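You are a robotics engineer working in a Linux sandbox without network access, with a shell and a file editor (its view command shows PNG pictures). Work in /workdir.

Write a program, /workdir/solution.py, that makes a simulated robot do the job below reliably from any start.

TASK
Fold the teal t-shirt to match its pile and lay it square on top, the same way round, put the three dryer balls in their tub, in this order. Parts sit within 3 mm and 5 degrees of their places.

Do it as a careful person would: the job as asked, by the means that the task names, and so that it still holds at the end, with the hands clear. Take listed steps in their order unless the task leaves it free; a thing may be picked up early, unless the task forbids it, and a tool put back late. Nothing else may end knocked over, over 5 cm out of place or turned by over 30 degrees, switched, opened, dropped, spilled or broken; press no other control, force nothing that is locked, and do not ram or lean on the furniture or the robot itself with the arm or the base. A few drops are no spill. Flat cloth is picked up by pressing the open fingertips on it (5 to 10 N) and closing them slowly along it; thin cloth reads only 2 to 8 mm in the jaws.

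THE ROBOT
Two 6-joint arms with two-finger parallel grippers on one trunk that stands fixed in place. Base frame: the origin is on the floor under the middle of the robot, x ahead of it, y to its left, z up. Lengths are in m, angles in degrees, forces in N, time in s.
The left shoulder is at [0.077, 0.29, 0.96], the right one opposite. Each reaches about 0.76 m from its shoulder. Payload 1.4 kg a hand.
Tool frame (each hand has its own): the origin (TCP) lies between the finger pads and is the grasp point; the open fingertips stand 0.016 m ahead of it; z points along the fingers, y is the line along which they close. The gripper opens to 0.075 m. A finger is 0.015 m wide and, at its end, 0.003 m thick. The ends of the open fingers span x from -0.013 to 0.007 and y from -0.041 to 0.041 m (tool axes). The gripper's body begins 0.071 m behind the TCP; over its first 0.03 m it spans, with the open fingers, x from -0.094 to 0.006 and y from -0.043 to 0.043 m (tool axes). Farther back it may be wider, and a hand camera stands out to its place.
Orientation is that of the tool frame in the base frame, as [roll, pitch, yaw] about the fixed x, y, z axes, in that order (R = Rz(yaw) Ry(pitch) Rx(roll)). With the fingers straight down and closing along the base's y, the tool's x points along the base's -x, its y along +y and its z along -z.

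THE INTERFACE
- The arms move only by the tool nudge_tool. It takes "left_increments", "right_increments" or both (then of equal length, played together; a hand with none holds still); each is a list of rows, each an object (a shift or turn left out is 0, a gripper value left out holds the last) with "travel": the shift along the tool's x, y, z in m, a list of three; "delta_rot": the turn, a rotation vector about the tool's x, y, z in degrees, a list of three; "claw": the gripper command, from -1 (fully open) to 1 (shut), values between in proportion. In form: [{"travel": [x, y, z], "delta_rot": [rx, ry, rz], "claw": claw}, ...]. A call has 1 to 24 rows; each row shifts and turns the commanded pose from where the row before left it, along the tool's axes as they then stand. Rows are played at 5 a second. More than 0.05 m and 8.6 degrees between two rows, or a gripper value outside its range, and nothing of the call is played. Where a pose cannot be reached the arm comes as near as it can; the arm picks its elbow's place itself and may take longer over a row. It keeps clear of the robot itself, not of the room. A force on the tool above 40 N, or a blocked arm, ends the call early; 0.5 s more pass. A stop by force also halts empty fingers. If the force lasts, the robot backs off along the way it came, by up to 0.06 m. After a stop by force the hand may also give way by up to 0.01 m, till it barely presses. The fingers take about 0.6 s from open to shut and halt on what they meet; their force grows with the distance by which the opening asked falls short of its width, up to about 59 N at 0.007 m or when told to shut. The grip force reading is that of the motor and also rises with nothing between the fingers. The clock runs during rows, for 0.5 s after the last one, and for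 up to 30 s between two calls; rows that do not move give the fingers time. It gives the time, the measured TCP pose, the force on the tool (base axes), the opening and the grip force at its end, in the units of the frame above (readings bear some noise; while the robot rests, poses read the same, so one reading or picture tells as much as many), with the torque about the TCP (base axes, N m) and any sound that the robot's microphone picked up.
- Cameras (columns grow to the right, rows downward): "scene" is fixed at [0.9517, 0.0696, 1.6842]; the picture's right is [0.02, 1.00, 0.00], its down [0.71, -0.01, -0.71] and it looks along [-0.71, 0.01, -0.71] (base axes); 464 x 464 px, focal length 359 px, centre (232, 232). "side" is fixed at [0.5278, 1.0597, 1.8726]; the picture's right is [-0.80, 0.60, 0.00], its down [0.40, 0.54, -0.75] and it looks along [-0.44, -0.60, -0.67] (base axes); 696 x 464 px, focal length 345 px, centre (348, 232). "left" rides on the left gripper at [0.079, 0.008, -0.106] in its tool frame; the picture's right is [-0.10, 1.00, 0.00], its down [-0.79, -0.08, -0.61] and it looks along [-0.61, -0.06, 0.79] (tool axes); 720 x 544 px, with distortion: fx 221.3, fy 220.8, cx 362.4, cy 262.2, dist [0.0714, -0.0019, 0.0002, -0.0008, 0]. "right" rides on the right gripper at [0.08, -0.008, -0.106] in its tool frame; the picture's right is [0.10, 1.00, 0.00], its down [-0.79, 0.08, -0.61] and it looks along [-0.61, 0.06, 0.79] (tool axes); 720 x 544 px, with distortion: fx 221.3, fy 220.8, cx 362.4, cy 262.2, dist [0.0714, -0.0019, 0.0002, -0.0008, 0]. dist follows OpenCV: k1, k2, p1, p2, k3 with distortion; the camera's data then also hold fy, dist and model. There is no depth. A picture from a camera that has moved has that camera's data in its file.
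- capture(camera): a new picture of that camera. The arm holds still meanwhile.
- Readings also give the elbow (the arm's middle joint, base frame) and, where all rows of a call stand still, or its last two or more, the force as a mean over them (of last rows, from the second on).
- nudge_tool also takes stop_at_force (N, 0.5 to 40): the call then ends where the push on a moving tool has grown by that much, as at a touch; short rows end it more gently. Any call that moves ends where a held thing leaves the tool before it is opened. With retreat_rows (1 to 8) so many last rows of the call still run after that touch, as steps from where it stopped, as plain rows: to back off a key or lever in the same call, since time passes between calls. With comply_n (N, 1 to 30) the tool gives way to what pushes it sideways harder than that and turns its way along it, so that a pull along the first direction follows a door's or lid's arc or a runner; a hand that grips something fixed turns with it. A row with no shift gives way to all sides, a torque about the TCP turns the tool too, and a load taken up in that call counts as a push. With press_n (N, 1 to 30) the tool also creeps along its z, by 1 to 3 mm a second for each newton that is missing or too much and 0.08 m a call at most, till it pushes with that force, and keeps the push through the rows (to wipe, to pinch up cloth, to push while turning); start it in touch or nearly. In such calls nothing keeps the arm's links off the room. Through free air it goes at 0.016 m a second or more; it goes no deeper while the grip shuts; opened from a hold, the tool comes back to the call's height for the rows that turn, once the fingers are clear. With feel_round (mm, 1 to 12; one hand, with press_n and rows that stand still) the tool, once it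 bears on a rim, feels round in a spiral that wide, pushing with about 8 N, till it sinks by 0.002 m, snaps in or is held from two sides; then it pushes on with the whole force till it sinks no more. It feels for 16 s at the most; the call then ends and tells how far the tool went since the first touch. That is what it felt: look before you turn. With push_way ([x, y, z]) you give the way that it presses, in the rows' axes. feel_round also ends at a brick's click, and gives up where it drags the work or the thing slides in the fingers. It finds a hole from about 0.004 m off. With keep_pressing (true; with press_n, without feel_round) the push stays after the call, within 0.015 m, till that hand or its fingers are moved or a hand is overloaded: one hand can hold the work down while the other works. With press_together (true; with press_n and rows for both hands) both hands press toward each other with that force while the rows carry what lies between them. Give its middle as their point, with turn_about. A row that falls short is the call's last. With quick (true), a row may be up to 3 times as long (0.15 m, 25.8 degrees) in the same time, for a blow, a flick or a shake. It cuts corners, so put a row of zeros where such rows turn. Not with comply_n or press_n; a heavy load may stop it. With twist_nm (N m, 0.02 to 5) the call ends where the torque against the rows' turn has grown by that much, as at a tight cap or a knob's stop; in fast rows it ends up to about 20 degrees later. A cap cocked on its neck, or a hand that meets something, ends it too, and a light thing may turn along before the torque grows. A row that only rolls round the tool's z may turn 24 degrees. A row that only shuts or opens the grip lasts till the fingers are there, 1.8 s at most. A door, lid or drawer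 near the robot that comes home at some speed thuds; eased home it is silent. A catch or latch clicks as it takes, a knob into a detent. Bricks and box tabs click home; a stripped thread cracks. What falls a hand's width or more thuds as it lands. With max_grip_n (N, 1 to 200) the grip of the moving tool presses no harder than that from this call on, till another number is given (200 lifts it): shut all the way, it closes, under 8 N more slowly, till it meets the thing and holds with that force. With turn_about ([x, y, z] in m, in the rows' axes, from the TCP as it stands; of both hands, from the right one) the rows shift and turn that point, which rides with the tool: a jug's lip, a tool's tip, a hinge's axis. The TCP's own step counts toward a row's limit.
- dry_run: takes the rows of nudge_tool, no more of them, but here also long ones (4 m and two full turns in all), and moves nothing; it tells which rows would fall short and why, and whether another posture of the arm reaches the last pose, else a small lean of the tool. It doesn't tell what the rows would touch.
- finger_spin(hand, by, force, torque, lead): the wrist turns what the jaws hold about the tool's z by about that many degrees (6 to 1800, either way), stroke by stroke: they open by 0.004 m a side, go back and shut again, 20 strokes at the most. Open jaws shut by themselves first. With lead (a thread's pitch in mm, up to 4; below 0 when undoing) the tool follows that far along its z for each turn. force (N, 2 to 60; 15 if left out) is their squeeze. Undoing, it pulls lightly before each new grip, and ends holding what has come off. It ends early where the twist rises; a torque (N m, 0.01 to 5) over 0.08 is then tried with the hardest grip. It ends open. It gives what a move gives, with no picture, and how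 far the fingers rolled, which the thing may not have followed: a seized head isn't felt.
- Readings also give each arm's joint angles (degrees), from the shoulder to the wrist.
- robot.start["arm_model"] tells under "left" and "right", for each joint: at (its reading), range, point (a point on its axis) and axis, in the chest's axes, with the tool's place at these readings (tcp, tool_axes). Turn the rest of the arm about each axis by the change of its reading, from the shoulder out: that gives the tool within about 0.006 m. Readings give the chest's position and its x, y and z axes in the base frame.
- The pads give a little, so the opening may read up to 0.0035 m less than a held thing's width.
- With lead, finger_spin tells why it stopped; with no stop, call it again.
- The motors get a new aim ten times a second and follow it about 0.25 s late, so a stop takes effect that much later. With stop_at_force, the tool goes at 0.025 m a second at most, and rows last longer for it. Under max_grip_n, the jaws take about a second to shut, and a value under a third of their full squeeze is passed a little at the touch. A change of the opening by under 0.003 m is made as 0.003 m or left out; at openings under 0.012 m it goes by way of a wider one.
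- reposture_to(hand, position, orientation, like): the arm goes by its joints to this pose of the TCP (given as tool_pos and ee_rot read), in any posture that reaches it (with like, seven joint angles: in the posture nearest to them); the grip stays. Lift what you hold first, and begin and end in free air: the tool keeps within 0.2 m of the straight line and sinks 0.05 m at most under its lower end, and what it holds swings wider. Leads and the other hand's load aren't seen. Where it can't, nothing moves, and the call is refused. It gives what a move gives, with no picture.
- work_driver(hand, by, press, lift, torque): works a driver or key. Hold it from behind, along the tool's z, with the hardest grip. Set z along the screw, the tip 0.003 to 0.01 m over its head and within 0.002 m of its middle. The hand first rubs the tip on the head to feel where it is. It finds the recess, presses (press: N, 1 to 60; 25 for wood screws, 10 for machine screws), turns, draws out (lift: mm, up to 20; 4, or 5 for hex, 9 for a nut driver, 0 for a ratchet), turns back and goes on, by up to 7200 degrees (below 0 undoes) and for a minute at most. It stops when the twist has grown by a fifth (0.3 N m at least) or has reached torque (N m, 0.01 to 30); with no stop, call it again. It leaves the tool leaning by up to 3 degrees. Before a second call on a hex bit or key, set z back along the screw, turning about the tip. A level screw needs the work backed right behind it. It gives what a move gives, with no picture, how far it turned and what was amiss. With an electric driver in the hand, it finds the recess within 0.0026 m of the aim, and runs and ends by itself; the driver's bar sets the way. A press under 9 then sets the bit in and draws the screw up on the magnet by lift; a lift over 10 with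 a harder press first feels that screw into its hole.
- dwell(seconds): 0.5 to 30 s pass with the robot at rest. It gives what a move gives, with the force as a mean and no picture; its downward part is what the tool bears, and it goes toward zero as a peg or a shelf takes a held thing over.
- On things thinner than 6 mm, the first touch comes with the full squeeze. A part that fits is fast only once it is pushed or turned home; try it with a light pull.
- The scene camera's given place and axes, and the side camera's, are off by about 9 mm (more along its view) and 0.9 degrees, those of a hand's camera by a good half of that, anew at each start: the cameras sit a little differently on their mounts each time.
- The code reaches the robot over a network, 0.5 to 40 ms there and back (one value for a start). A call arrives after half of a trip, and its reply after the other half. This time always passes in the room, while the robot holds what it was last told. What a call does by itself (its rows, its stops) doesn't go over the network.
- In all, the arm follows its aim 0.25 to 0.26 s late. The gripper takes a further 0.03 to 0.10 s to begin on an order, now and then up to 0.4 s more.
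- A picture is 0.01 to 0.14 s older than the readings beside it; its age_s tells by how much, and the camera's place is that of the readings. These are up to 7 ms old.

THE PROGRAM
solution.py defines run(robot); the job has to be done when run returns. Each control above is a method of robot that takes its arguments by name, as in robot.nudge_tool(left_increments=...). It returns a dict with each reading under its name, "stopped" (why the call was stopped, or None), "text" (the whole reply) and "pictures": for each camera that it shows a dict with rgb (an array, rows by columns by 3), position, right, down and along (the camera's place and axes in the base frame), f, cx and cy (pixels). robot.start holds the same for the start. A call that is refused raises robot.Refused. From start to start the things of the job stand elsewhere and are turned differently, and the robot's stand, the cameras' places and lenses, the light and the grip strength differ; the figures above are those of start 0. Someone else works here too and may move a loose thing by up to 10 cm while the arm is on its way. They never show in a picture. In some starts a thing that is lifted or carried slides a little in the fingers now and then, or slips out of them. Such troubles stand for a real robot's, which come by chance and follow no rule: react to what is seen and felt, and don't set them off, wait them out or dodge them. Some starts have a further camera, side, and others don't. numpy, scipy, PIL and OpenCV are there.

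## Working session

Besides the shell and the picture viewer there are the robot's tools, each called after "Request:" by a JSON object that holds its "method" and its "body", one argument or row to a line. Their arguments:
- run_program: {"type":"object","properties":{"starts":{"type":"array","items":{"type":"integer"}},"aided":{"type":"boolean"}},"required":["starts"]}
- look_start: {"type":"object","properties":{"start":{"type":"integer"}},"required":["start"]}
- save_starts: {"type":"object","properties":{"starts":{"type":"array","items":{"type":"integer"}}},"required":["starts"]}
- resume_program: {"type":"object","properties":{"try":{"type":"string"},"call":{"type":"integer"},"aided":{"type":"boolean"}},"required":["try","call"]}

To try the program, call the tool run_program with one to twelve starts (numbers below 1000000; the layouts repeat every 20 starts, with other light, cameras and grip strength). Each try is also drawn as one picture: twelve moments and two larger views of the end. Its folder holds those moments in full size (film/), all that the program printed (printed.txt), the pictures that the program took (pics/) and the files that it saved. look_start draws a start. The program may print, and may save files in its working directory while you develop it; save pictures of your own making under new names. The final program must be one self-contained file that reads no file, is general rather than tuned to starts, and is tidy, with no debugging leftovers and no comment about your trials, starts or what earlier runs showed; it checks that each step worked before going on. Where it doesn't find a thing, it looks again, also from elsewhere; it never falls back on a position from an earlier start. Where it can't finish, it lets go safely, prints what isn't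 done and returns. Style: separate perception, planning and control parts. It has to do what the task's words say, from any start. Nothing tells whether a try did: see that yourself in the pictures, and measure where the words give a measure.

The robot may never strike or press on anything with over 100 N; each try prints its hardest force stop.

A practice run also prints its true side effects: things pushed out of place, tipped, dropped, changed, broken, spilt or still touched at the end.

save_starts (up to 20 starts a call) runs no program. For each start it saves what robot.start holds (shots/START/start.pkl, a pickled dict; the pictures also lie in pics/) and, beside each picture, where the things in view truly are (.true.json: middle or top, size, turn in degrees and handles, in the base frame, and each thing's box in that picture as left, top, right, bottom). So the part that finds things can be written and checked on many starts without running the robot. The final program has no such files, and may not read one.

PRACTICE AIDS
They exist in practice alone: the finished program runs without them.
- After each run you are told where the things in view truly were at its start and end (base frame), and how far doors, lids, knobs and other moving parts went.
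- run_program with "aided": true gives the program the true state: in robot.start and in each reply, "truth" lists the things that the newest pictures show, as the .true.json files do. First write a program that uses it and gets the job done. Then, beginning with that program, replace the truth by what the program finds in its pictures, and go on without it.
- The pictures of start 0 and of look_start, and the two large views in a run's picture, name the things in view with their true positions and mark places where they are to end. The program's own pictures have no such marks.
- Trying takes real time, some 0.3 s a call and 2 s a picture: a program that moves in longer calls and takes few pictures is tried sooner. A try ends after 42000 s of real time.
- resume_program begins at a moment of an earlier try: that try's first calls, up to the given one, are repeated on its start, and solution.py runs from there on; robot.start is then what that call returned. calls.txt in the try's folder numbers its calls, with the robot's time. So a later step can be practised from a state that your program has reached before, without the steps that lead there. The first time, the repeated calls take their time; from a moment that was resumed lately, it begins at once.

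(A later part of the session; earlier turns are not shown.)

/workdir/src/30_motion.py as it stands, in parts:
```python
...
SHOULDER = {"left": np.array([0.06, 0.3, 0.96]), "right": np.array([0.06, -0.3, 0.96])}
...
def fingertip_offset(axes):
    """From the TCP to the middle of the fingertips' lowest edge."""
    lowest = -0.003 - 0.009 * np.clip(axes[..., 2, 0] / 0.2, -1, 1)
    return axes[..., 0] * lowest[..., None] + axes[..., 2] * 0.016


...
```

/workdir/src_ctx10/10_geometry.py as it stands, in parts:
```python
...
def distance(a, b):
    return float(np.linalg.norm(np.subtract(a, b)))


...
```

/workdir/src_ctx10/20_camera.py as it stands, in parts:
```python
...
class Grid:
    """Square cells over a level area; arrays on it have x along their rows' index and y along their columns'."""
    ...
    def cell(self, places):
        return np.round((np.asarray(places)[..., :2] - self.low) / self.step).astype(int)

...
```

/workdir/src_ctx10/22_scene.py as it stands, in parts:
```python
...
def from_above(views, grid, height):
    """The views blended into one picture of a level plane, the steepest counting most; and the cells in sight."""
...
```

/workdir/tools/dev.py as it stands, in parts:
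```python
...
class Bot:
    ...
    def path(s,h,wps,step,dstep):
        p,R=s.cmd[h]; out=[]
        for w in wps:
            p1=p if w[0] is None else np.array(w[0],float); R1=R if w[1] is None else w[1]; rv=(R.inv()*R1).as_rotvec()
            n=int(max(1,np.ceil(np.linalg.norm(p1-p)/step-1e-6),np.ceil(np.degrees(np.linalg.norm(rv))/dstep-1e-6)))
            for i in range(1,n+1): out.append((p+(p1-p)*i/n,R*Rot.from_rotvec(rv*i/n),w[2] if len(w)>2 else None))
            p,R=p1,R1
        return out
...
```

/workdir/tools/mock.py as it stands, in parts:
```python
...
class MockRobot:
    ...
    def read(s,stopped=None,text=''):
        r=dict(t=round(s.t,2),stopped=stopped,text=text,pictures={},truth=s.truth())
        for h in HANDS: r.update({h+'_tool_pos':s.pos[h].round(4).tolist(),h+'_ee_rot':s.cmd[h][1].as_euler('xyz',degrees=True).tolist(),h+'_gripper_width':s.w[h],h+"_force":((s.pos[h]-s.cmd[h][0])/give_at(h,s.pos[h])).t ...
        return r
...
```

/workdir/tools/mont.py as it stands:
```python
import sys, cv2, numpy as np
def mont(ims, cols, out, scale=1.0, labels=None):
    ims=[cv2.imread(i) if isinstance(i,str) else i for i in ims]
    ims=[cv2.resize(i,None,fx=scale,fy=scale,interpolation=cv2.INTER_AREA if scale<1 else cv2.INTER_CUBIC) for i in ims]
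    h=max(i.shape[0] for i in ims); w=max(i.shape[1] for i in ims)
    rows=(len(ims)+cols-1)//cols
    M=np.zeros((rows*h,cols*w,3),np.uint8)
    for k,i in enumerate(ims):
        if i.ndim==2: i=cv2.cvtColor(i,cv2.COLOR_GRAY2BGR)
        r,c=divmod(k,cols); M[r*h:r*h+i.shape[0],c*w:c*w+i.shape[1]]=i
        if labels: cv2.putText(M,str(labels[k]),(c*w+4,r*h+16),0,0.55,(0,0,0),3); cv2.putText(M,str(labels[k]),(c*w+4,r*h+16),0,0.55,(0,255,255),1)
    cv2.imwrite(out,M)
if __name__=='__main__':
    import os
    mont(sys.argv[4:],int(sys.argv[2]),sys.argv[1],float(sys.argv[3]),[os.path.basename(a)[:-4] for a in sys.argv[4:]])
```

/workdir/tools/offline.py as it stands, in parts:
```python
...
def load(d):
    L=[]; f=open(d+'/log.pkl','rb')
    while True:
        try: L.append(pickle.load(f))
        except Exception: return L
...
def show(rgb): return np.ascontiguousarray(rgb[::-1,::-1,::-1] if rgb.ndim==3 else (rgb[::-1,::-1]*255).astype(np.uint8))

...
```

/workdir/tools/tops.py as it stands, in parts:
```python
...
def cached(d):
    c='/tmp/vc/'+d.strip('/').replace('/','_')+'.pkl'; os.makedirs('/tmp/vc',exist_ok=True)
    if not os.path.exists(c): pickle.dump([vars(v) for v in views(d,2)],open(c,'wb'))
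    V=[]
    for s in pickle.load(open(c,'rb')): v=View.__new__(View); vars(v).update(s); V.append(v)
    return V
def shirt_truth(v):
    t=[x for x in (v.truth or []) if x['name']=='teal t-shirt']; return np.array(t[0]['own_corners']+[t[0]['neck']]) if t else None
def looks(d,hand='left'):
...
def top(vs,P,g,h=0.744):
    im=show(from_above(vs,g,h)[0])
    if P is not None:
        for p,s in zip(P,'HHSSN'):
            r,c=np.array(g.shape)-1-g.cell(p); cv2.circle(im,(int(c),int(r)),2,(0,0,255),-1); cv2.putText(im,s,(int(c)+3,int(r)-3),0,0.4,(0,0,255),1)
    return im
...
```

```bash
cd /workdir; cat > tools/fixed.py <<'EOF'
"fixed.py NNN cam count starts..: last fixed-camera shots, cropped round the shirt"
import sys; A=sys.argv[1:]
exec(open('/workdir/tools/offline.py').read())
ims=[];L=[]
for n in A[3:]:
    d=f'runs/{A[0]}_start{n}'; F=iter(sorted([f for f in glob.glob(d+'/pics/*.png') if '/000_' not in f],key=lambda f:int(os.path.basename(f).split('_')[0]))); row=[]; tr=None
    for e in load(d):
        tr=next((t for t in e.get('truth') or [] if t['name']=='teal t-shirt'),tr)
        if e['name']!='capture': continue
        f=next(F)
        if e['args']['camera']!=A[1] or not({'fold_across','stack'}&set(e['stack']) or 'BallJob' in str(e['stack']) or e['stack'][-3:-1]==['new','<lambda>']): continue
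        c=e['cam']; p=(np.array(tr['centre'])-c['position'])@np.array([c['right'],c['down'],c['along']]).T; u=(p[:2]/p[2]*c['f']+(c['cx'],c['cy'])).astype(int); r=int(0.27*c['f']/p[2])
        im=cv2.copyMakeBorder(cv2.imread(f),r,r,r,r,0)[u[1]:u[1]+2*r,u[0]:u[0]+2*r]; row.append((cv2.resize(im,(230,230),interpolation=cv2.INTER_CUBIC),f'{n} {e["n"]}'))
    row=row[-int(A[2]):]; row+=[(np.zeros((230,230,3),np.uint8),'')]*(int(A[2])-len(row))
    ims+=[r[0] for r in row]; L+=[r[1] for r in row]
mont(ims,int(A[2]),'view/a.png',1.0,L)
EOF
python tools/fixed.py 016 scene 8 68 64 72 70 75
```

```text
(no output)
```

View /workdir/view/a.png

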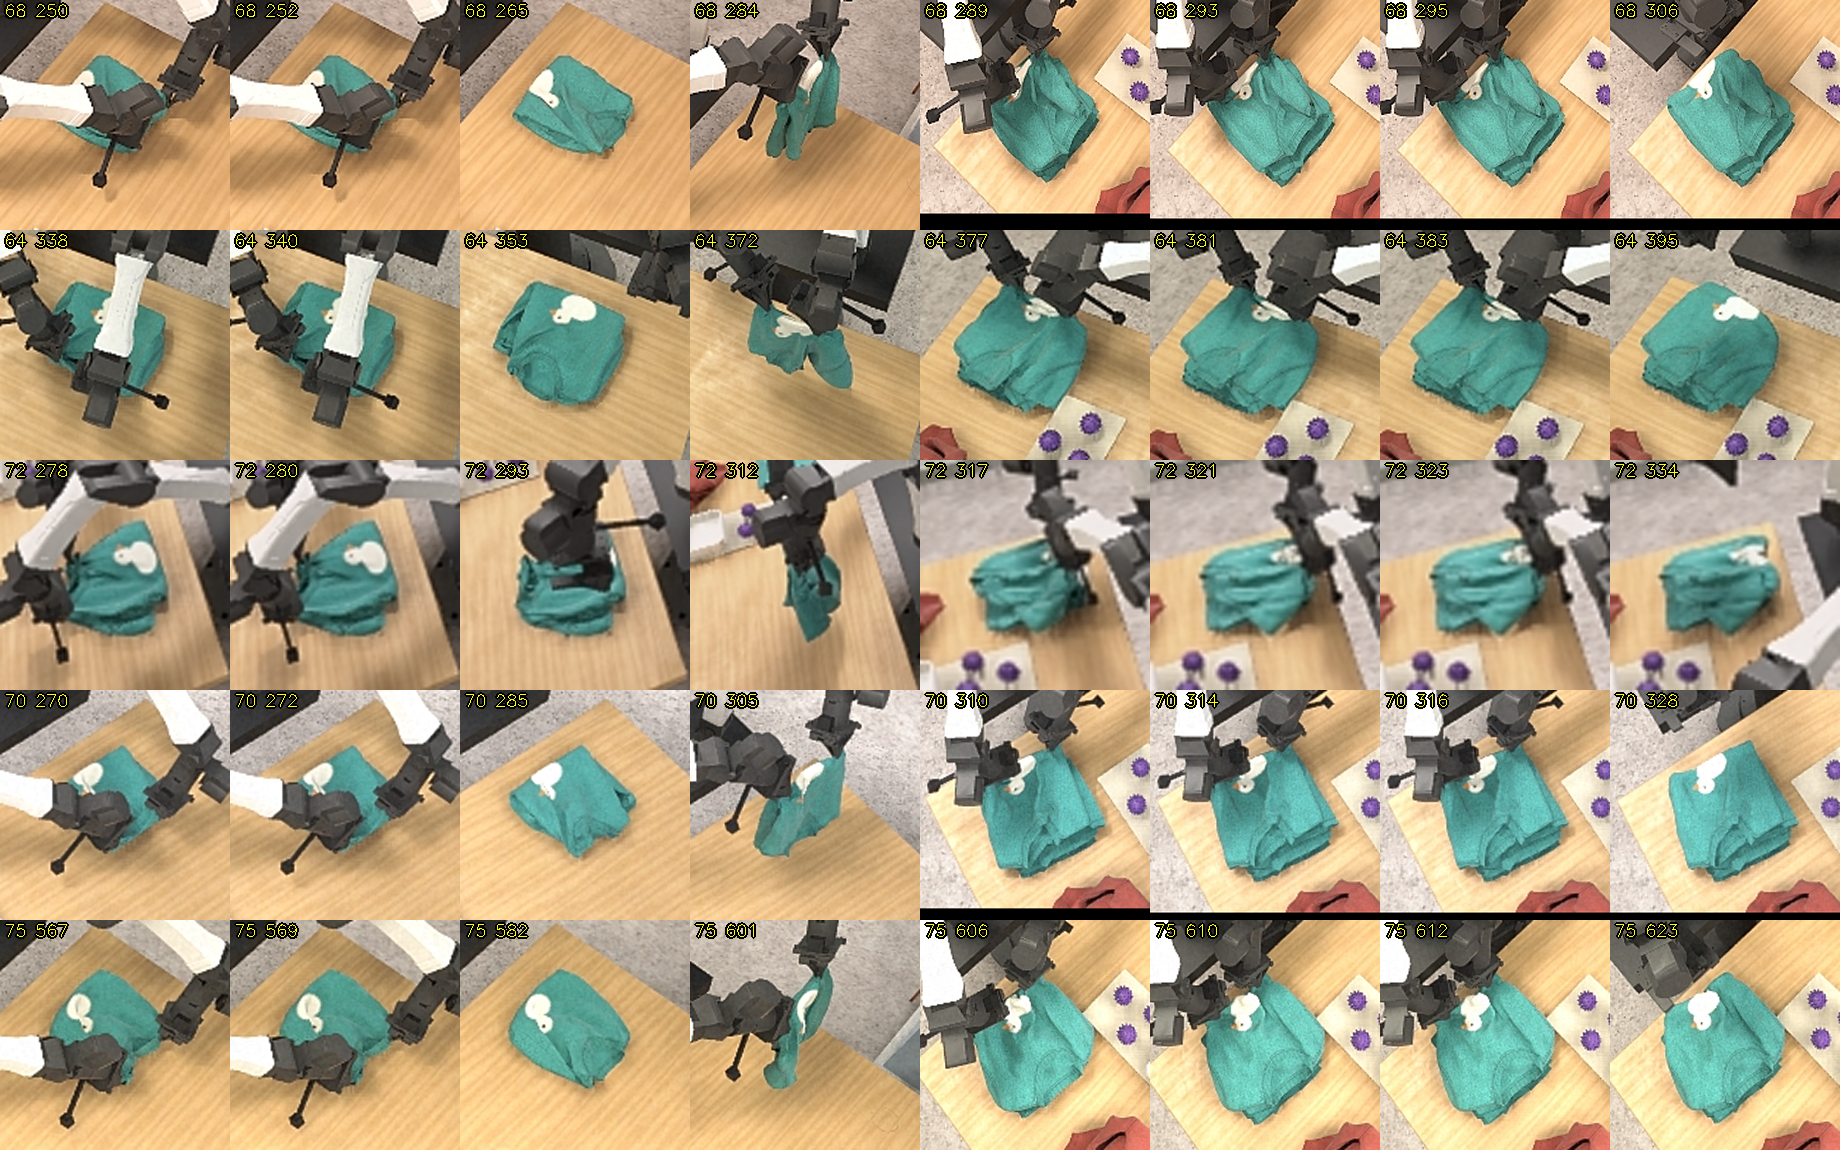

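```bash
cd /workdir; cat > /tmp/v4.py <<'EOF'
__name__='x'
exec(open('/workdir/tools/tops.py').read())
import glob
ims=[];L=[]
for d in sorted(glob.glob('runs/009_*'))+sorted(glob.glob('runs/010_*'))+sorted(glob.glob('runs/013_*')):
    V=cached(d)
    W=[v for v in V if 'check_stack' in v.stack and v.hand=='right']
    A=[v for v in V if v.hand=='left' and 'find' in v.stack and 'stack' in v.stack]
    if len(A)<2: continue
    P=A[-2:]; t=shirt_truth(P[-1]); c=[x for x in P[-1].truth if x['name']=='teal t-shirt'][0]['centre'][:2]
    ims+=[top(P,t,Grid(np.array(c)-0.19,np.array(c)+0.19,0.00165),0.756)]; L+=[d[5:]]
    ims+=[top(W[:2],shirt_truth(W[1]),Grid((0.2,-0.57),(0.58,-0.19),0.00165),0.8) if len(W)>1 else np.zeros_like(ims[-1])]; L+=['']
V=cached('runs/016_start68'); P=[v for v in V if 'look_at_pile' in v.stack]; ims+=[top(P[-2:],None,Grid((0.2,-0.57),(0.58,-0.19),0.00165),0.781)]; L+=['pile']
mont(ims,8,'view/b.png',1.0,L)
EOF
python /tmp/v4.py; grep -n "def \|^[A-Z_, ]* = " src_ctx9/60_job.py | head -40
```

```text
7:MOST_STARTS, MOST_LAYS = 5, 4
8:HELD_BACK, PEEK_LEAN = 0.06, -18.0  # how far short of its place a sleeve halts for a look at the fold, and the hand's lean there
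9:FOLD_ROUNDING, FOLD_TOLERANCE = 0.0, 0.02
10:FOLD_LOOP = 0.014  # of the length, that the round fold across takes up
11:THICKNESS, TAPER, LIP, LAST_PITCH = 0.004, 0.09, 0.015, 15.0
12:LEAST_FLAT, LEAST_MATCH, SIZE_TOLERANCE = 0.82, 0.78, 0.06
13:HEM_END = 0.025  # from the middle line, to which the sides of the hem are carried
14:EXTRA_WIDTH, EXTRA_LENGTH = 0.006, 0.014  # of the folded shirt, over the outline of the pile's rounded top
20:    def __init__(self, arms, scout, handler):
25:    def run(self):
39:    def start_over(self, reason, grips=()):
44:    def open_up(self):
75:    def fetch(self):
88:    def spread_out(self):
101:    def measure(self):
112:    def follow_body(self):
123:    def width(self):
126:    def fold_sleeves(self):
135:    def fold_sleeve(self, cloth, side, line):
151:    def fold_hem(self):
166:    def fold_across(self):
181:    def stack(self):
198:        def station(ahead, height):
208:    def check_stack(self):
221:BALL_COUNT, BALL_SQUEEZE = 3, 15.0
222:RELEASE_HEIGHT = 0.018  # of a ball's middle over the tub's rim, so that the fingers open above the rim
228:    def __init__(self, arms, scout):
231:    def run(self):
246:    def look(self):
258:        def all_found(views):
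267:    def reach(self, hand, place, obstacles, **options):
275:    def move_ball(self, loose, inside):
307:    def holds(self, hand):
310:    def check_hold(self, hand):
314:    def set_down(self):
325:def run(robot):
```

View /workdir/view/b.png

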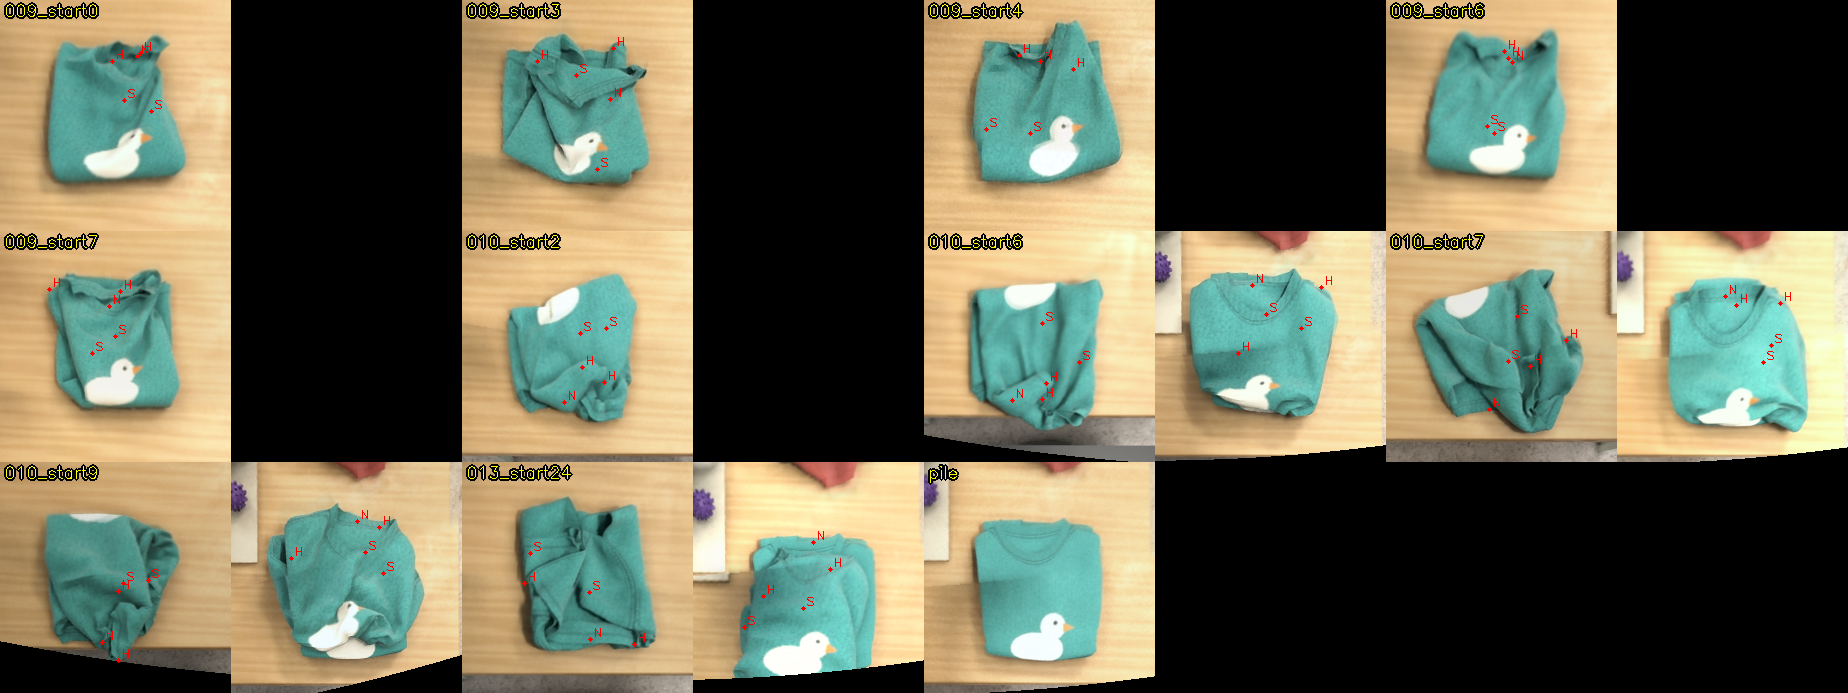

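```bash
cd /workdir; for n in 61 62 64 68 69 70 75; do echo "-- $n"; awk '/== fold_hem/{f=1} /== (fold_across|open_up)/{f=0} f' runs/016_start$n/notes.txt | grep -E 'hem grip|closer|pressed|held|drawn|strip' | sed -E 's/^[0-9]+ t=[0-9]+ +//; s/ \(\[\[.*//' | cut -c1-110 | head -13; done; grep -h drawn runs/016_*/notes.txt | cut -c1-220
```

```text
-- 61
hem grip 1 [0.626, 0.106] up 0.027 edges [0.156, 0.144]
closer [0.626, 0.106] [10.0, -4.0] slant 1.5 lean 29
pressed [('left', 8.9, [0.015, -0.007, 0.039], 0.749)]
closer [0.626, 0.106] [6.0, -4.0] slant 0.4 lean 30
pressed [('left', 9.8, [0.016, -0.008, 0.038], 0.749)]
closer [0.626, 0.106] [2.0, -6.0] slant 0.3 lean 31
pressed [('left', 10.4, [0.016, -0.008, 0.038], 0.749)]
hem grip 1 [0.624, 0.112] up 0.028 edges [0.154, 0.144]
closer [0.624, 0.112] [8.0, -2.0] slant 1.1 lean 30
pressed [('left', 9.8, [0.015, -0.007, 0.038], 0.749)]
closer [0.624, 0.112] [6.0, -4.0] slant 0.9 lean 30
pressed [('left', 9.8, [0.015, -0.007, 0.038], 0.749)]
closer [0.624, 0.112] [6.0, -6.0] slant -0.1 lean 31
-- 62
hem grip 1 [0.632, 0.144] up 0.027 edges [0.166, 0.13]
closer [0.632, 0.144] [2.0, 0.0] slant 0.3 lean 32
pressed [('left', 10.8, [0.015, -0.006, 0.038], 0.736)]
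closer [0.632, 0.144] [-2.0, 0.0] slant 0.2 lean 32
pressed [('left', 9.9, [0.016, -0.005, 0.035], 0.737)]
closer [0.632, 0.144] [-8.0, 0.0] slant -0.0 lean 33
pressed [('left', 7.7, [0.026, -0.008, 0.041], 0.738)]
hem grip 1 [0.634, 0.18] up 0.028 edges [0.157, 0.121]
closer [0.634, 0.18] [4.0, 2.0] slant 0.3 lean 32
pressed [('left', 11.7, [0.017, -0.004, 0.04], 0.736)]
closer [0.634, 0.18] [4.0, 6.0] slant 0.2 lean 31
pressed [('left', 6.0, [0.017, -0.004, 0.027], 0.737)]
closer [0.634, 0.18] [0.0, 2.0] slant -0.6 lean 32
-- 64
hem grip 1 [0.632, 0.13] up 0.027 edges [0.162, 0.126]
closer [0.632, 0.13] [8.0, -2.0] slant 4.8 lean 29
pressed [('left', 10.6, [0.016, -0.006, 0.04], 0.751)]
closer [0.632, 0.13] [8.0, -4.0] slant 0.1 lean 29
pressed [('left', 7.0, [0.016, -0.006, 0.04], 0.751)]
closer [0.632, 0.13] [8.0, -6.0] slant 0.1 lean 29
pressed [('left', 10.3, [0.016, -0.006, 0.04], 0.751)]
hem grip 1 [0.624, 0.126] up 0.028 edges [0.162, 0.124]
closer [0.624, 0.126] [14.0, -4.0] slant 4.9 lean 26
pressed [('left', 8.6, [0.015, -0.006, 0.04], 0.751)]
closer [0.624, 0.126] [12.0, -6.0] slant 0.5 lean 25
pressed [('left', 9.7, [0.013, -0.006, 0.039], 0.75)]
closer [0.624, 0.126] [10.0, -8.0] slant -0.6 lean 26
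-- 68
hem grip 1 [0.628, 0.114] up 0.042 edges [0.153, 0.117]
closer [0.628, 0.114] [0.0, -2.0] slant -0.2 lean 33
pressed [('left', 8.2, [0.026, -0.009, 0.044], 0.743)]
held {'left': [0.642, 0.116]} [(0.0017, 40, 1)]
strip Box([0.466, 0.277] hd -179.8 L 0.468 W 0.220) match 0.91
pressed [('left', 8.7, [0.009, 0.0, 0.026], 0.74)]
drawn [[0.58, 0.277], [1.0, 0.003], 0.032] [0.613, 0.277, 0.862]
strip Box([0.487, 0.278] hd -179.7 L 0.474 W 0.219) match 0.90
-- 69
hem grip 1 [0.626, 0.112] up 0.025 edges [0.162, 0.091]
closer [0.626, 0.112] [4.0, -4.0] slant -1.4 lean 38
pressed [('left', 10.1, [0.028, -0.009, 0.047], 0.73)]
held {'left': [0.642, 0.111]} [(0.0015, 41, -7)]
strip Box([0.46, 0.286] hd 174.0 L 0.469 W 0.197) match 0.93
pressed [('left', 7.9, [0.008, -0.001, 0.023], 0.736)]
drawn [[0.574, 0.274], [0.995, -0.105], 0.04] [0.616, 0.271, 0.847]
strip Box([0.498, 0.286] hd 174.1 L 0.471 W 0.196) match 0.92
-- 70
hem grip 1 [0.626, 0.116] up 0.026 edges [0.159, 0.131]
closer [0.626, 0.116] [4.0, 2.0] slant -0.8 lean 36
pressed [('left', 8.6, [0.022, -0.008, 0.041], 0.736)]
closer [0.626, 0.116] [2.0, -14.0] slant 0.3 lean 36
pressed [('left', 6.2, [0.013, -0.005, 0.027], 0.736)]
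closer [0.626, 0.116] [-2.0, -10.0] slant 0.2 lean 36
pressed [('left', 7.3, [0.019, -0.007, 0.035], 0.736)]
held {'left': [0.632, 0.133]} [(0.0011, 39, 1)]
strip Box([0.438, 0.285] hd -179.5 L 0.489 W 0.226) match 0.85
pressed [('left', 9.0, [0.005, -0.002, 0.024], 0.74)]
drawn [[0.562, 0.286], [1.0, 0.008], 0.036] [0.598, 0.282, 0.86]
strip Box([0.47, 0.285] hd -180.0 L 0.468 W 0.225) match 0.87
-- 75
hem grip 1 [0.586, 0.186] up 0.027 edges [0.126, 0.163]
closer [0.586, 0.186] [2.0, 4.0] slant 0.3 lean 21
pressed [('left', 9.7, [0.012, -0.005, 0.03], 0.744)]
held {'left': [0.594, 0.188]} [(0.004, 25, 1)]
hem grip -1 [0.624, 0.472] up 0.031 edges [0.07, 0.161]
closer [0.624, 0.472] [4.0, -2.0] slant -0.6 lean 29
pressed [('left', 13.1, [0.016, 0.007, 0.045], 0.742)]
closer [0.624, 0.472] [0.0, 4.0] slant -0.6 lean 29
pressed [('left', 7.2, [0.017, 0.005, 0.033], 0.744)]
closer [0.624, 0.472] [2.0, 8.0] slant 0.1 lean 29
pressed [('left', 8.8, [0.016, 0.007, 0.033], 0.744)]
hem grip -1 [0.624, 0.482] up 0.030 edges [0.068, 0.173]
closer [0.624, 0.482] [2.0, -4.0] slant -0.4 lean 29
283 t=255   drawn [[0.593, 0.248], [0.988, -0.154], 0.042] [0.64, 0.24, 0.862] ([[708, 249, 767], [660, 157, 756], [373, 311, 763], [386, 265, 765], [266, 280, 742]], 0.783)
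617 t=561   drawn [[0.557, 0.292], [0.998, 0.061], 0.032] [0.577, 0.294, 0.86] ([[611, 347, 786], [620, 292, 748], [324, 307, 753], [337, 255, 760], [243, 290, 742]], 0.802)
489 t=418   drawn [[0.582, 0.26], [0.999, 0.053], 0.056] [0.642, 0.261, 0.867] ([[722, 348, 758], [648, 231, 757], [315, 201, 748], [369, 211, 763], [264, 268, 742]], 0.78)
302 t=267   drawn [[0.541, 0.249], [1.0, 0.031], 0.046] [0.58, 0.245, 0.881] ([[661, 305, 747], [622, 160, 752], [322, 262, 745], [292, 274, 750], [214, 241, 742]], 0.778)
313 t=278   drawn [[0.548, 0.249], [1.0, 0.028], 0.044] [0.573, 0.246, 0.869] ([[675, 310, 747], [636, 156, 752], [340, 261, 745], [309, 272, 750], [232, 239, 742]], 0.778)
676 t=591   drawn [[0.573, 0.293], [0.995, 0.102], 0.044] [0.613, 0.294, 0.849] ([[678, 357, 760], [701, 243, 756], [341, 260, 754], [318, 232, 767], [251, 249, 742]], 0.79)
687 t=602   drawn [[0.592, 0.295], [0.994, 0.111], 0.03] [0.621, 0.298, 0.857] ([[706, 359, 759], [724, 241, 756], [369, 264, 755], [345, 237, 767], [278, 255, 742]], 0.791)
225 t=193   drawn [[0.58, 0.277], [1.0, 0.003], 0.032] [0.613, 0.277, 0.862] ([[692, 365, 748], [637, 247, 747], [348, 286, 767], [346, 250, 760], [252, 274, 742]], 0.779)
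225 t=190   drawn [[0.574, 0.274], [0.995, -0.105], 0.04] [0.616, 0.271, 0.847] ([[706, 322, 750], [671, 257, 757], [341, 281, 755], [350, 249, 757], [264, 302, 742]], 0.784)
238 t=211   drawn [[0.562, 0.286], [1.0, 0.008], 0.036] [0.598, 0.282, 0.86] ([[667, 366, 757], [621, 264, 748], [382, 325, 758], [327, 302, 748], [236, 276, 742]], 0.783)
240 t=205   drawn [[0.572, 0.275], [0.998, -0.057], 0.05] [0.625, 0.269, 0.854] ([[704, 310, 758], [663, 185, 763], [359, 312, 758], [350, 273, 771], [269, 275, 742]], 0.787)
542 t=487   drawn [[0.579, 0.329], [1.0, 0.029], 0.056] [0.64, 0.327, 0.867] ([[733, 340, 754], [640, 252, 751], [381, 363, 757], [350, 317, 760], [264, 307, 742]], 0.777)
```

```bash
cd /workdir; cat > /tmp/q3.py <<'EOF'
__name__='x'
exec(open('/workdir/tools/tops.py').read())
import glob
ims=[];L=[];rows=[]
for d in sorted(glob.glob('runs/015_*'))+sorted(glob.glob('runs/016_*')):
    E=load(d); V={v.n:v for v in cached(d)}
    for i,e in enumerate(E):
        if e['name']=='nudge_tool' and 'fold_hem' in e['stack'] and 'pinch' in e['stack'] and 'grip' in e['stack']:
            v=V[max(n for n in V if n<e['n'])]; R=Rotation.from_euler('xyz',e['left_ee_rot'],degrees=True); p=np.array(e['left_tool_pos']); b=E[i-1]
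            lean=np.degrees(np.arccos(-R.apply([0,0,1])[2])); w=e['left_gripper_width']
            rows.append((d[5:],e['n'],round(distance(p[:2],SHOULDER['left'][:2]),3),round(lean),w,b['left_force'],e['left_force'],np.round(p-b['left_tool_pos'],3).tolist(),round(b['left_joint angles'][3])))
            if '016' in d and d[-2:] in('61','64','75','68','69','62') and len(ims)<32:
                t=p+fingertip_offset(R.as_matrix()); g=Grid(t[:2]-0.08,t[:2]+0.08,0.0007); im=show(from_above([v],g,0.744)[0]); Rb=Rotation.from_euler('xyz',b['left_ee_rot'],degrees=True); tb=np.array(b['left_tool_pos'])+fingertip_offset(Rb.as_matrix())
                for q,c in [(tb+Rb.apply([0,s*0.022,0]),(0,0,255)) for s in(1,-1)]+[(t,(0,255,255))]:
                    r,cc=np.array(g.shape)-1-g.cell(q); cv2.circle(im,(int(cc),int(r)),4,c,-1)
                ims.append(im); L.append(f'{d[-2:]} {e["n"]} {w*1000:.1f} l{lean:.0f}')
for r in rows[:62]: print(*r)
mont(ims,8,'view/a.png',1.0,L)
EOF
python /tmp/q3.py
```

```text
015_start12 217 0.58 27 0.0035 [-14.2, -3.8, 7.5] [-3.4, -1.4, 5.3] [0.003, -0.003, 0.0] 50
015_start15 220 0.629 40 0.002 [-9.0, 3.5, 9.8] [-4.3, 2.7, 8.1] [0.004, 0.003, 0.0] 50
015_start15 239 0.617 38 0.0024 [-14.8, 6.8, 9.7] [-1.4, 1.8, 6.8] [0.004, 0.001, 0.001] 53
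015_start40 226 0.609 35 0.0024 [-5.5, 1.4, 8.9] [-2.7, 1.8, 7.2] [0.002, 0.003, -0.001] 51
015_start46 223 0.625 40 0.0027 [-3.4, 0.1, 8.1] [-0.5, 0.1, 8.2] [0.005, 0.002, 0.0] 53
015_start46 242 0.624 38 0.0037 [-5.2, -0.9, 7.1] [-3.7, -0.9, 5.6] [0.006, -0.001, 0.0] 50
015_start47 219 0.623 38 0.0032 [-12.9, 4.0, 9.5] [0.8, -0.9, 5.7] [0.004, 0.001, 0.0] 46
015_start47 239 0.626 36 0.0022 [-3.9, -1.5, 8.1] [-4.9, -1.0, 6.6] [0.004, -0.006, 0.0] 39
015_start47 258 0.618 38 0.0037 [-8.7, 1.3, 7.7] [-0.3, -0.3, 5.4] [0.005, 0.001, -0.001] 53
015_start49 222 0.601 32 0.0 [-10.9, 3.6, 13.4] [-7.1, 3.2, 11.7] [0.007, -0.001, -0.0] 49
015_start49 229 0.605 36 0.0034 [3.3, -0.9, 6.3] [-0.8, 0.3, 7.8] [0.003, 0.003, -0.001] 55
015_start67 221 0.611 35 0.0034 [1.7, -1.2, 6.2] [0.7, 0.2, 7.3] [0.005, 0.001, -0.0] 51
015_start67 240 0.617 38 0.0038 [-3.2, 0.4, 7.4] [-2.4, 0.0, 5.5] [0.002, -0.002, -0.0] 53
015_start67 259 0.609 34 0.0034 [-10.9, 3.4, 7.1] [0.3, 0.2, 6.4] [0.003, 0.003, -0.0] 50
016_start60 210 0.59 34 0.0 [-5.7, 1.2, 11.2] [-6.3, 2.3, 10.1] [0.002, 0.0, -0.0] 61
016_start60 216 0.585 35 0.0 [3.5, -1.3, 6.4] [2.1, -0.4, 4.8] [0.002, 0.004, -0.0] 65
016_start60 223 0.586 36 0.0 [-9.2, 2.9, 9.9] [-3.5, 1.2, 8.4] [0.003, 0.003, 0.0] 68
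016_start60 239 0.592 36 0.0 [-3.6, 0.1, 7.7] [-2.5, -0.2, 8.9] [0.003, 0.005, -0.001] 65
016_start60 245 0.584 35 0.0016 [5.2, -2.2, 6.1] [2.9, -1.0, 5.9] [0.002, 0.004, -0.001] 66
016_start60 265 0.604 37 0.0029 [2.3, 0.6, 8.3] [-3.6, -0.8, 7.7] [0.002, -0.004, -0.0] 59
016_start61 204 0.604 37 0.0 [5.6, -3.0, 8.9] [3.3, -1.6, 8.5] [0.002, 0.004, -0.0] 58
016_start61 210 0.597 37 0.0 [2.8, -2.0, 9.8] [-0.5, 0.3, 9.5] [0.0, 0.007, -0.001] 61
016_start61 216 0.591 37 0.0 [-9.9, 4.0, 10.4] [-2.0, 0.8, 8.6] [0.001, 0.011, -0.001] 65
016_start61 231 0.598 37 0.0 [2.0, -1.5, 9.8] [3.8, -1.3, 4.7] [0.001, 0.003, 0.0] 61
016_start61 237 0.592 37 0.0 [2.3, -2.4, 9.8] [-5.7, 2.4, 9.9] [0.001, 0.009, -0.001] 64
016_start61 243 0.591 37 0.0 [2.6, -1.3, 8.5] [-0.8, 0.3, 9.5] [0.0, 0.008, -0.001] 65
016_start61 258 0.598 37 0.0 [7.4, -4.3, 8.4] [-2.9, 0.6, 9.9] [0.0, 0.003, -0.001] 61
016_start61 264 0.596 37 0.0 [9.0, -4.3, 7.0] [-4.7, 1.8, 8.9] [-0.0, 0.008, -0.001] 62
016_start61 270 0.593 37 0.0 [2.1, -1.6, 10.2] [-0.8, 0.1, 8.3] [0.001, 0.003, -0.0] 63
016_start61 546 0.593 34 0.0 [6.5, -2.3, 9.3] [0.6, -0.8, 9.9] [0.001, 0.003, -0.0] 57
016_start61 552 0.587 34 0.0 [8.4, -4.7, 7.4] [-2.0, 0.7, 8.3] [0.0, 0.002, -0.0] 62
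016_start61 558 0.589 35 0.0017 [3.5, -1.4, 7.7] [8.9, -1.7, 5.7] [0.001, 0.003, -0.0] 64
016_start61 577 0.595 36 0.0 [9.3, 3.1, 7.0] [-11.4, -3.9, 8.0] [0.002, -0.005, -0.001] 61
016_start61 583 0.586 36 0.0011 [4.5, 2.3, 9.3] [0.5, -0.3, 7.5] [0.002, -0.004, -0.0] 66
016_start61 599 0.597 35 0.0014 [5.2, -0.1, 7.8] [-0.5, 0.3, 8.0] [0.001, -0.004, -0.001] 59
016_start62 211 0.59 34 0.0 [-16.8, 5.0, 10.8] [-7.7, 2.8, 9.4] [0.002, -0.0, 0.0] 61
016_start62 218 0.585 34 0.0 [0.4, -1.0, 9.9] [-3.1, 0.4, 7.8] [0.002, 0.001, 0.0] 64
016_start62 225 0.587 36 0.0 [0.8, -0.2, 7.7] [-4.2, 1.6, 7.9] [0.001, 0.004, -0.0] 67
016_start62 241 0.586 34 0.0 [-14.4, 2.9, 11.7] [-6.7, 1.3, 11.1] [0.001, -0.001, 0.0] 64
016_start62 247 0.583 34 0.0 [-5.3, 0.9, 6.0] [0.4, 0.4, 5.5] [0.0, 0.001, -0.0] 65
016_start62 254 0.581 35 0.0 [-13.0, 2.1, 11.7] [-6.2, 1.3, 10.1] [0.001, -0.001, 0.0] 67
016_start62 270 0.594 37 0.0 [-0.6, 0.8, 8.5] [-2.6, 0.1, 7.8] [0.002, 0.005, 0.0] 64
016_start62 277 0.596 36 0.0011 [-11.4, 2.3, 9.0] [-2.5, 0.4, 6.1] [0.004, 0.004, -0.0] 63
016_start62 638 0.607 39 0.0 [1.0, -1.5, 9.9] [-4.2, 1.0, 9.6] [0.001, 0.001, -0.0] 60
016_start62 644 0.606 39 0.0 [-2.5, -1.2, 14.0] [-4.4, -0.2, 10.3] [0.003, 0.002, -0.0] 60
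016_start62 650 0.602 39 0.0 [2.8, -1.5, 10.3] [-4.5, 0.5, 10.2] [0.001, 0.002, -0.001] 63
016_start63 471 0.603 39 0.0023 [4.7, -2.3, 7.5] [-2.9, 1.7, 5.2] [0.001, 0.003, -0.0] 62
016_start64 212 0.6 37 0.0 [2.1, -0.9, 10.6] [-1.2, -0.7, 9.9] [0.001, 0.002, -0.001] 62
016_start64 218 0.598 37 0.0 [8.6, -3.1, 7.0] [-0.8, -0.5, 10.2] [0.001, 0.003, -0.001] 64
016_start64 224 0.595 37 0.0 [2.3, -1.2, 10.3] [-3.7, 1.1, 9.6] [0.001, 0.005, -0.001] 64
016_start64 239 0.599 34 0.0 [7.0, -3.9, 8.6] [-4.0, 0.6, 10.1] [0.001, 0.003, -0.001] 56
016_start64 245 0.591 33 0.0 [2.3, -1.3, 9.7] [0.4, 0.3, 10.0] [-0.0, 0.008, -0.001] 58
016_start64 251 0.589 34 0.0 [3.9, -2.6, 10.5] [-3.8, 0.8, 9.8] [0.0, 0.004, -0.001] 61
016_start64 266 0.6 33 0.0017 [10.8, -3.6, 6.4] [2.8, -0.7, 8.1] [0.008, 0.004, 0.008] 52
016_start64 285 0.557 25 0.0043 [3.6, 0.6, 11.7] [0.7, -0.7, 9.9] [0.003, -0.006, 0.0] 55
016_start65 209 0.588 34 0.0 [-11.8, 2.8, 10.1] [2.7, -0.9, -1.5] [0.005, -0.001, 0.004] 64
016_start65 224 0.587 34 0.0 [-6.6, 1.8, 11.4] [-6.3, 2.8, 10.0] [0.002, -0.001, 0.0] 64
016_start65 230 0.578 35 0.0 [5.7, -2.4, 7.2] [-3.0, 0.8, 4.4] [0.001, 0.004, -0.0] 69
016_start65 237 0.581 37 0.0 [-1.2, 0.9, 8.4] [-1.4, 1.1, 7.1] [0.005, 0.003, -0.0] 71
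016_start65 253 0.604 37 0.0 [-13.3, 0.4, 10.3] [-2.1, 1.2, 6.5] [0.004, 0.005, -0.001] 60
016_start65 259 0.592 33 0.0 [-1.1, -0.8, 8.0] [4.5, -0.9, 6.8] [0.0, -0.0, 0.0] 58
016_start65 266 0.604 37 0.0 [-11.5, 1.4, 10.4] [0.2, 1.3, 8.3] [0.004, 0.007, 0.0] 61
```

View /workdir/view/a.png

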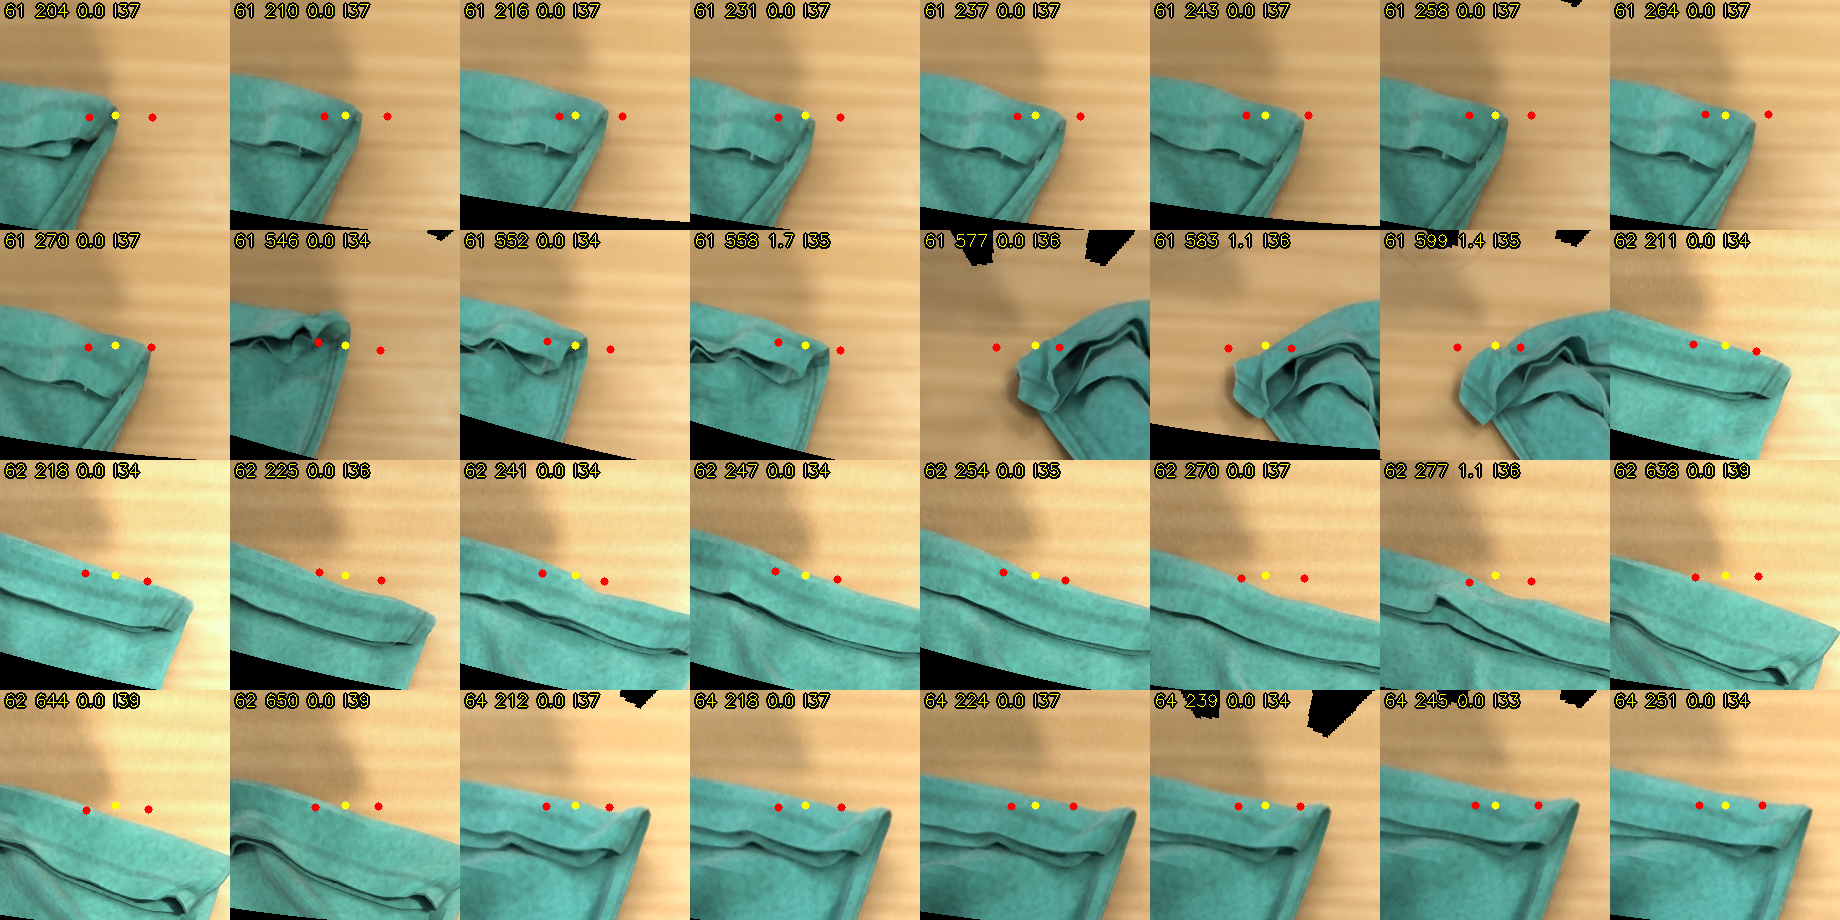

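```bash
cd /workdir; cat > tools/seq.py <<'EOF'
"seq.py NNN starts..: flat, after each fold, strip"
__name__='x'
exec(open('/workdir/tools/tops.py').read())
ims=[];L=[]; g=Grid((0.17,-0.02),(0.76,0.58),0.0026)
for n in sys.argv[2:]:
    K=[(a,b,P) for a,b,P in looks(f'runs/{sys.argv[1]}_start{n}') if {'measure','fold_sleeves','fold_hem','draw_clear','fold_across'}&set(a.stack)]
    m=max(i for i,k in enumerate(K) if 'measure' in k[0].stack and i+1<len(K) and 'measure' not in K[i+1][0].stack); K=K[m:]
    K=K[:3]+K[3:][-1:]
    ims+=[top([a,b],P,g) for a,b,P in K]+[np.zeros((9,9,3),np.uint8)]*(4-len(K)); L+=[n,'','','']
mont(ims,8,'view/a.png',1.0,L)
EOF
python tools/seq.py 016 60 63 64 68 69 70 72 75 61 65
```

```text
(no output)
```

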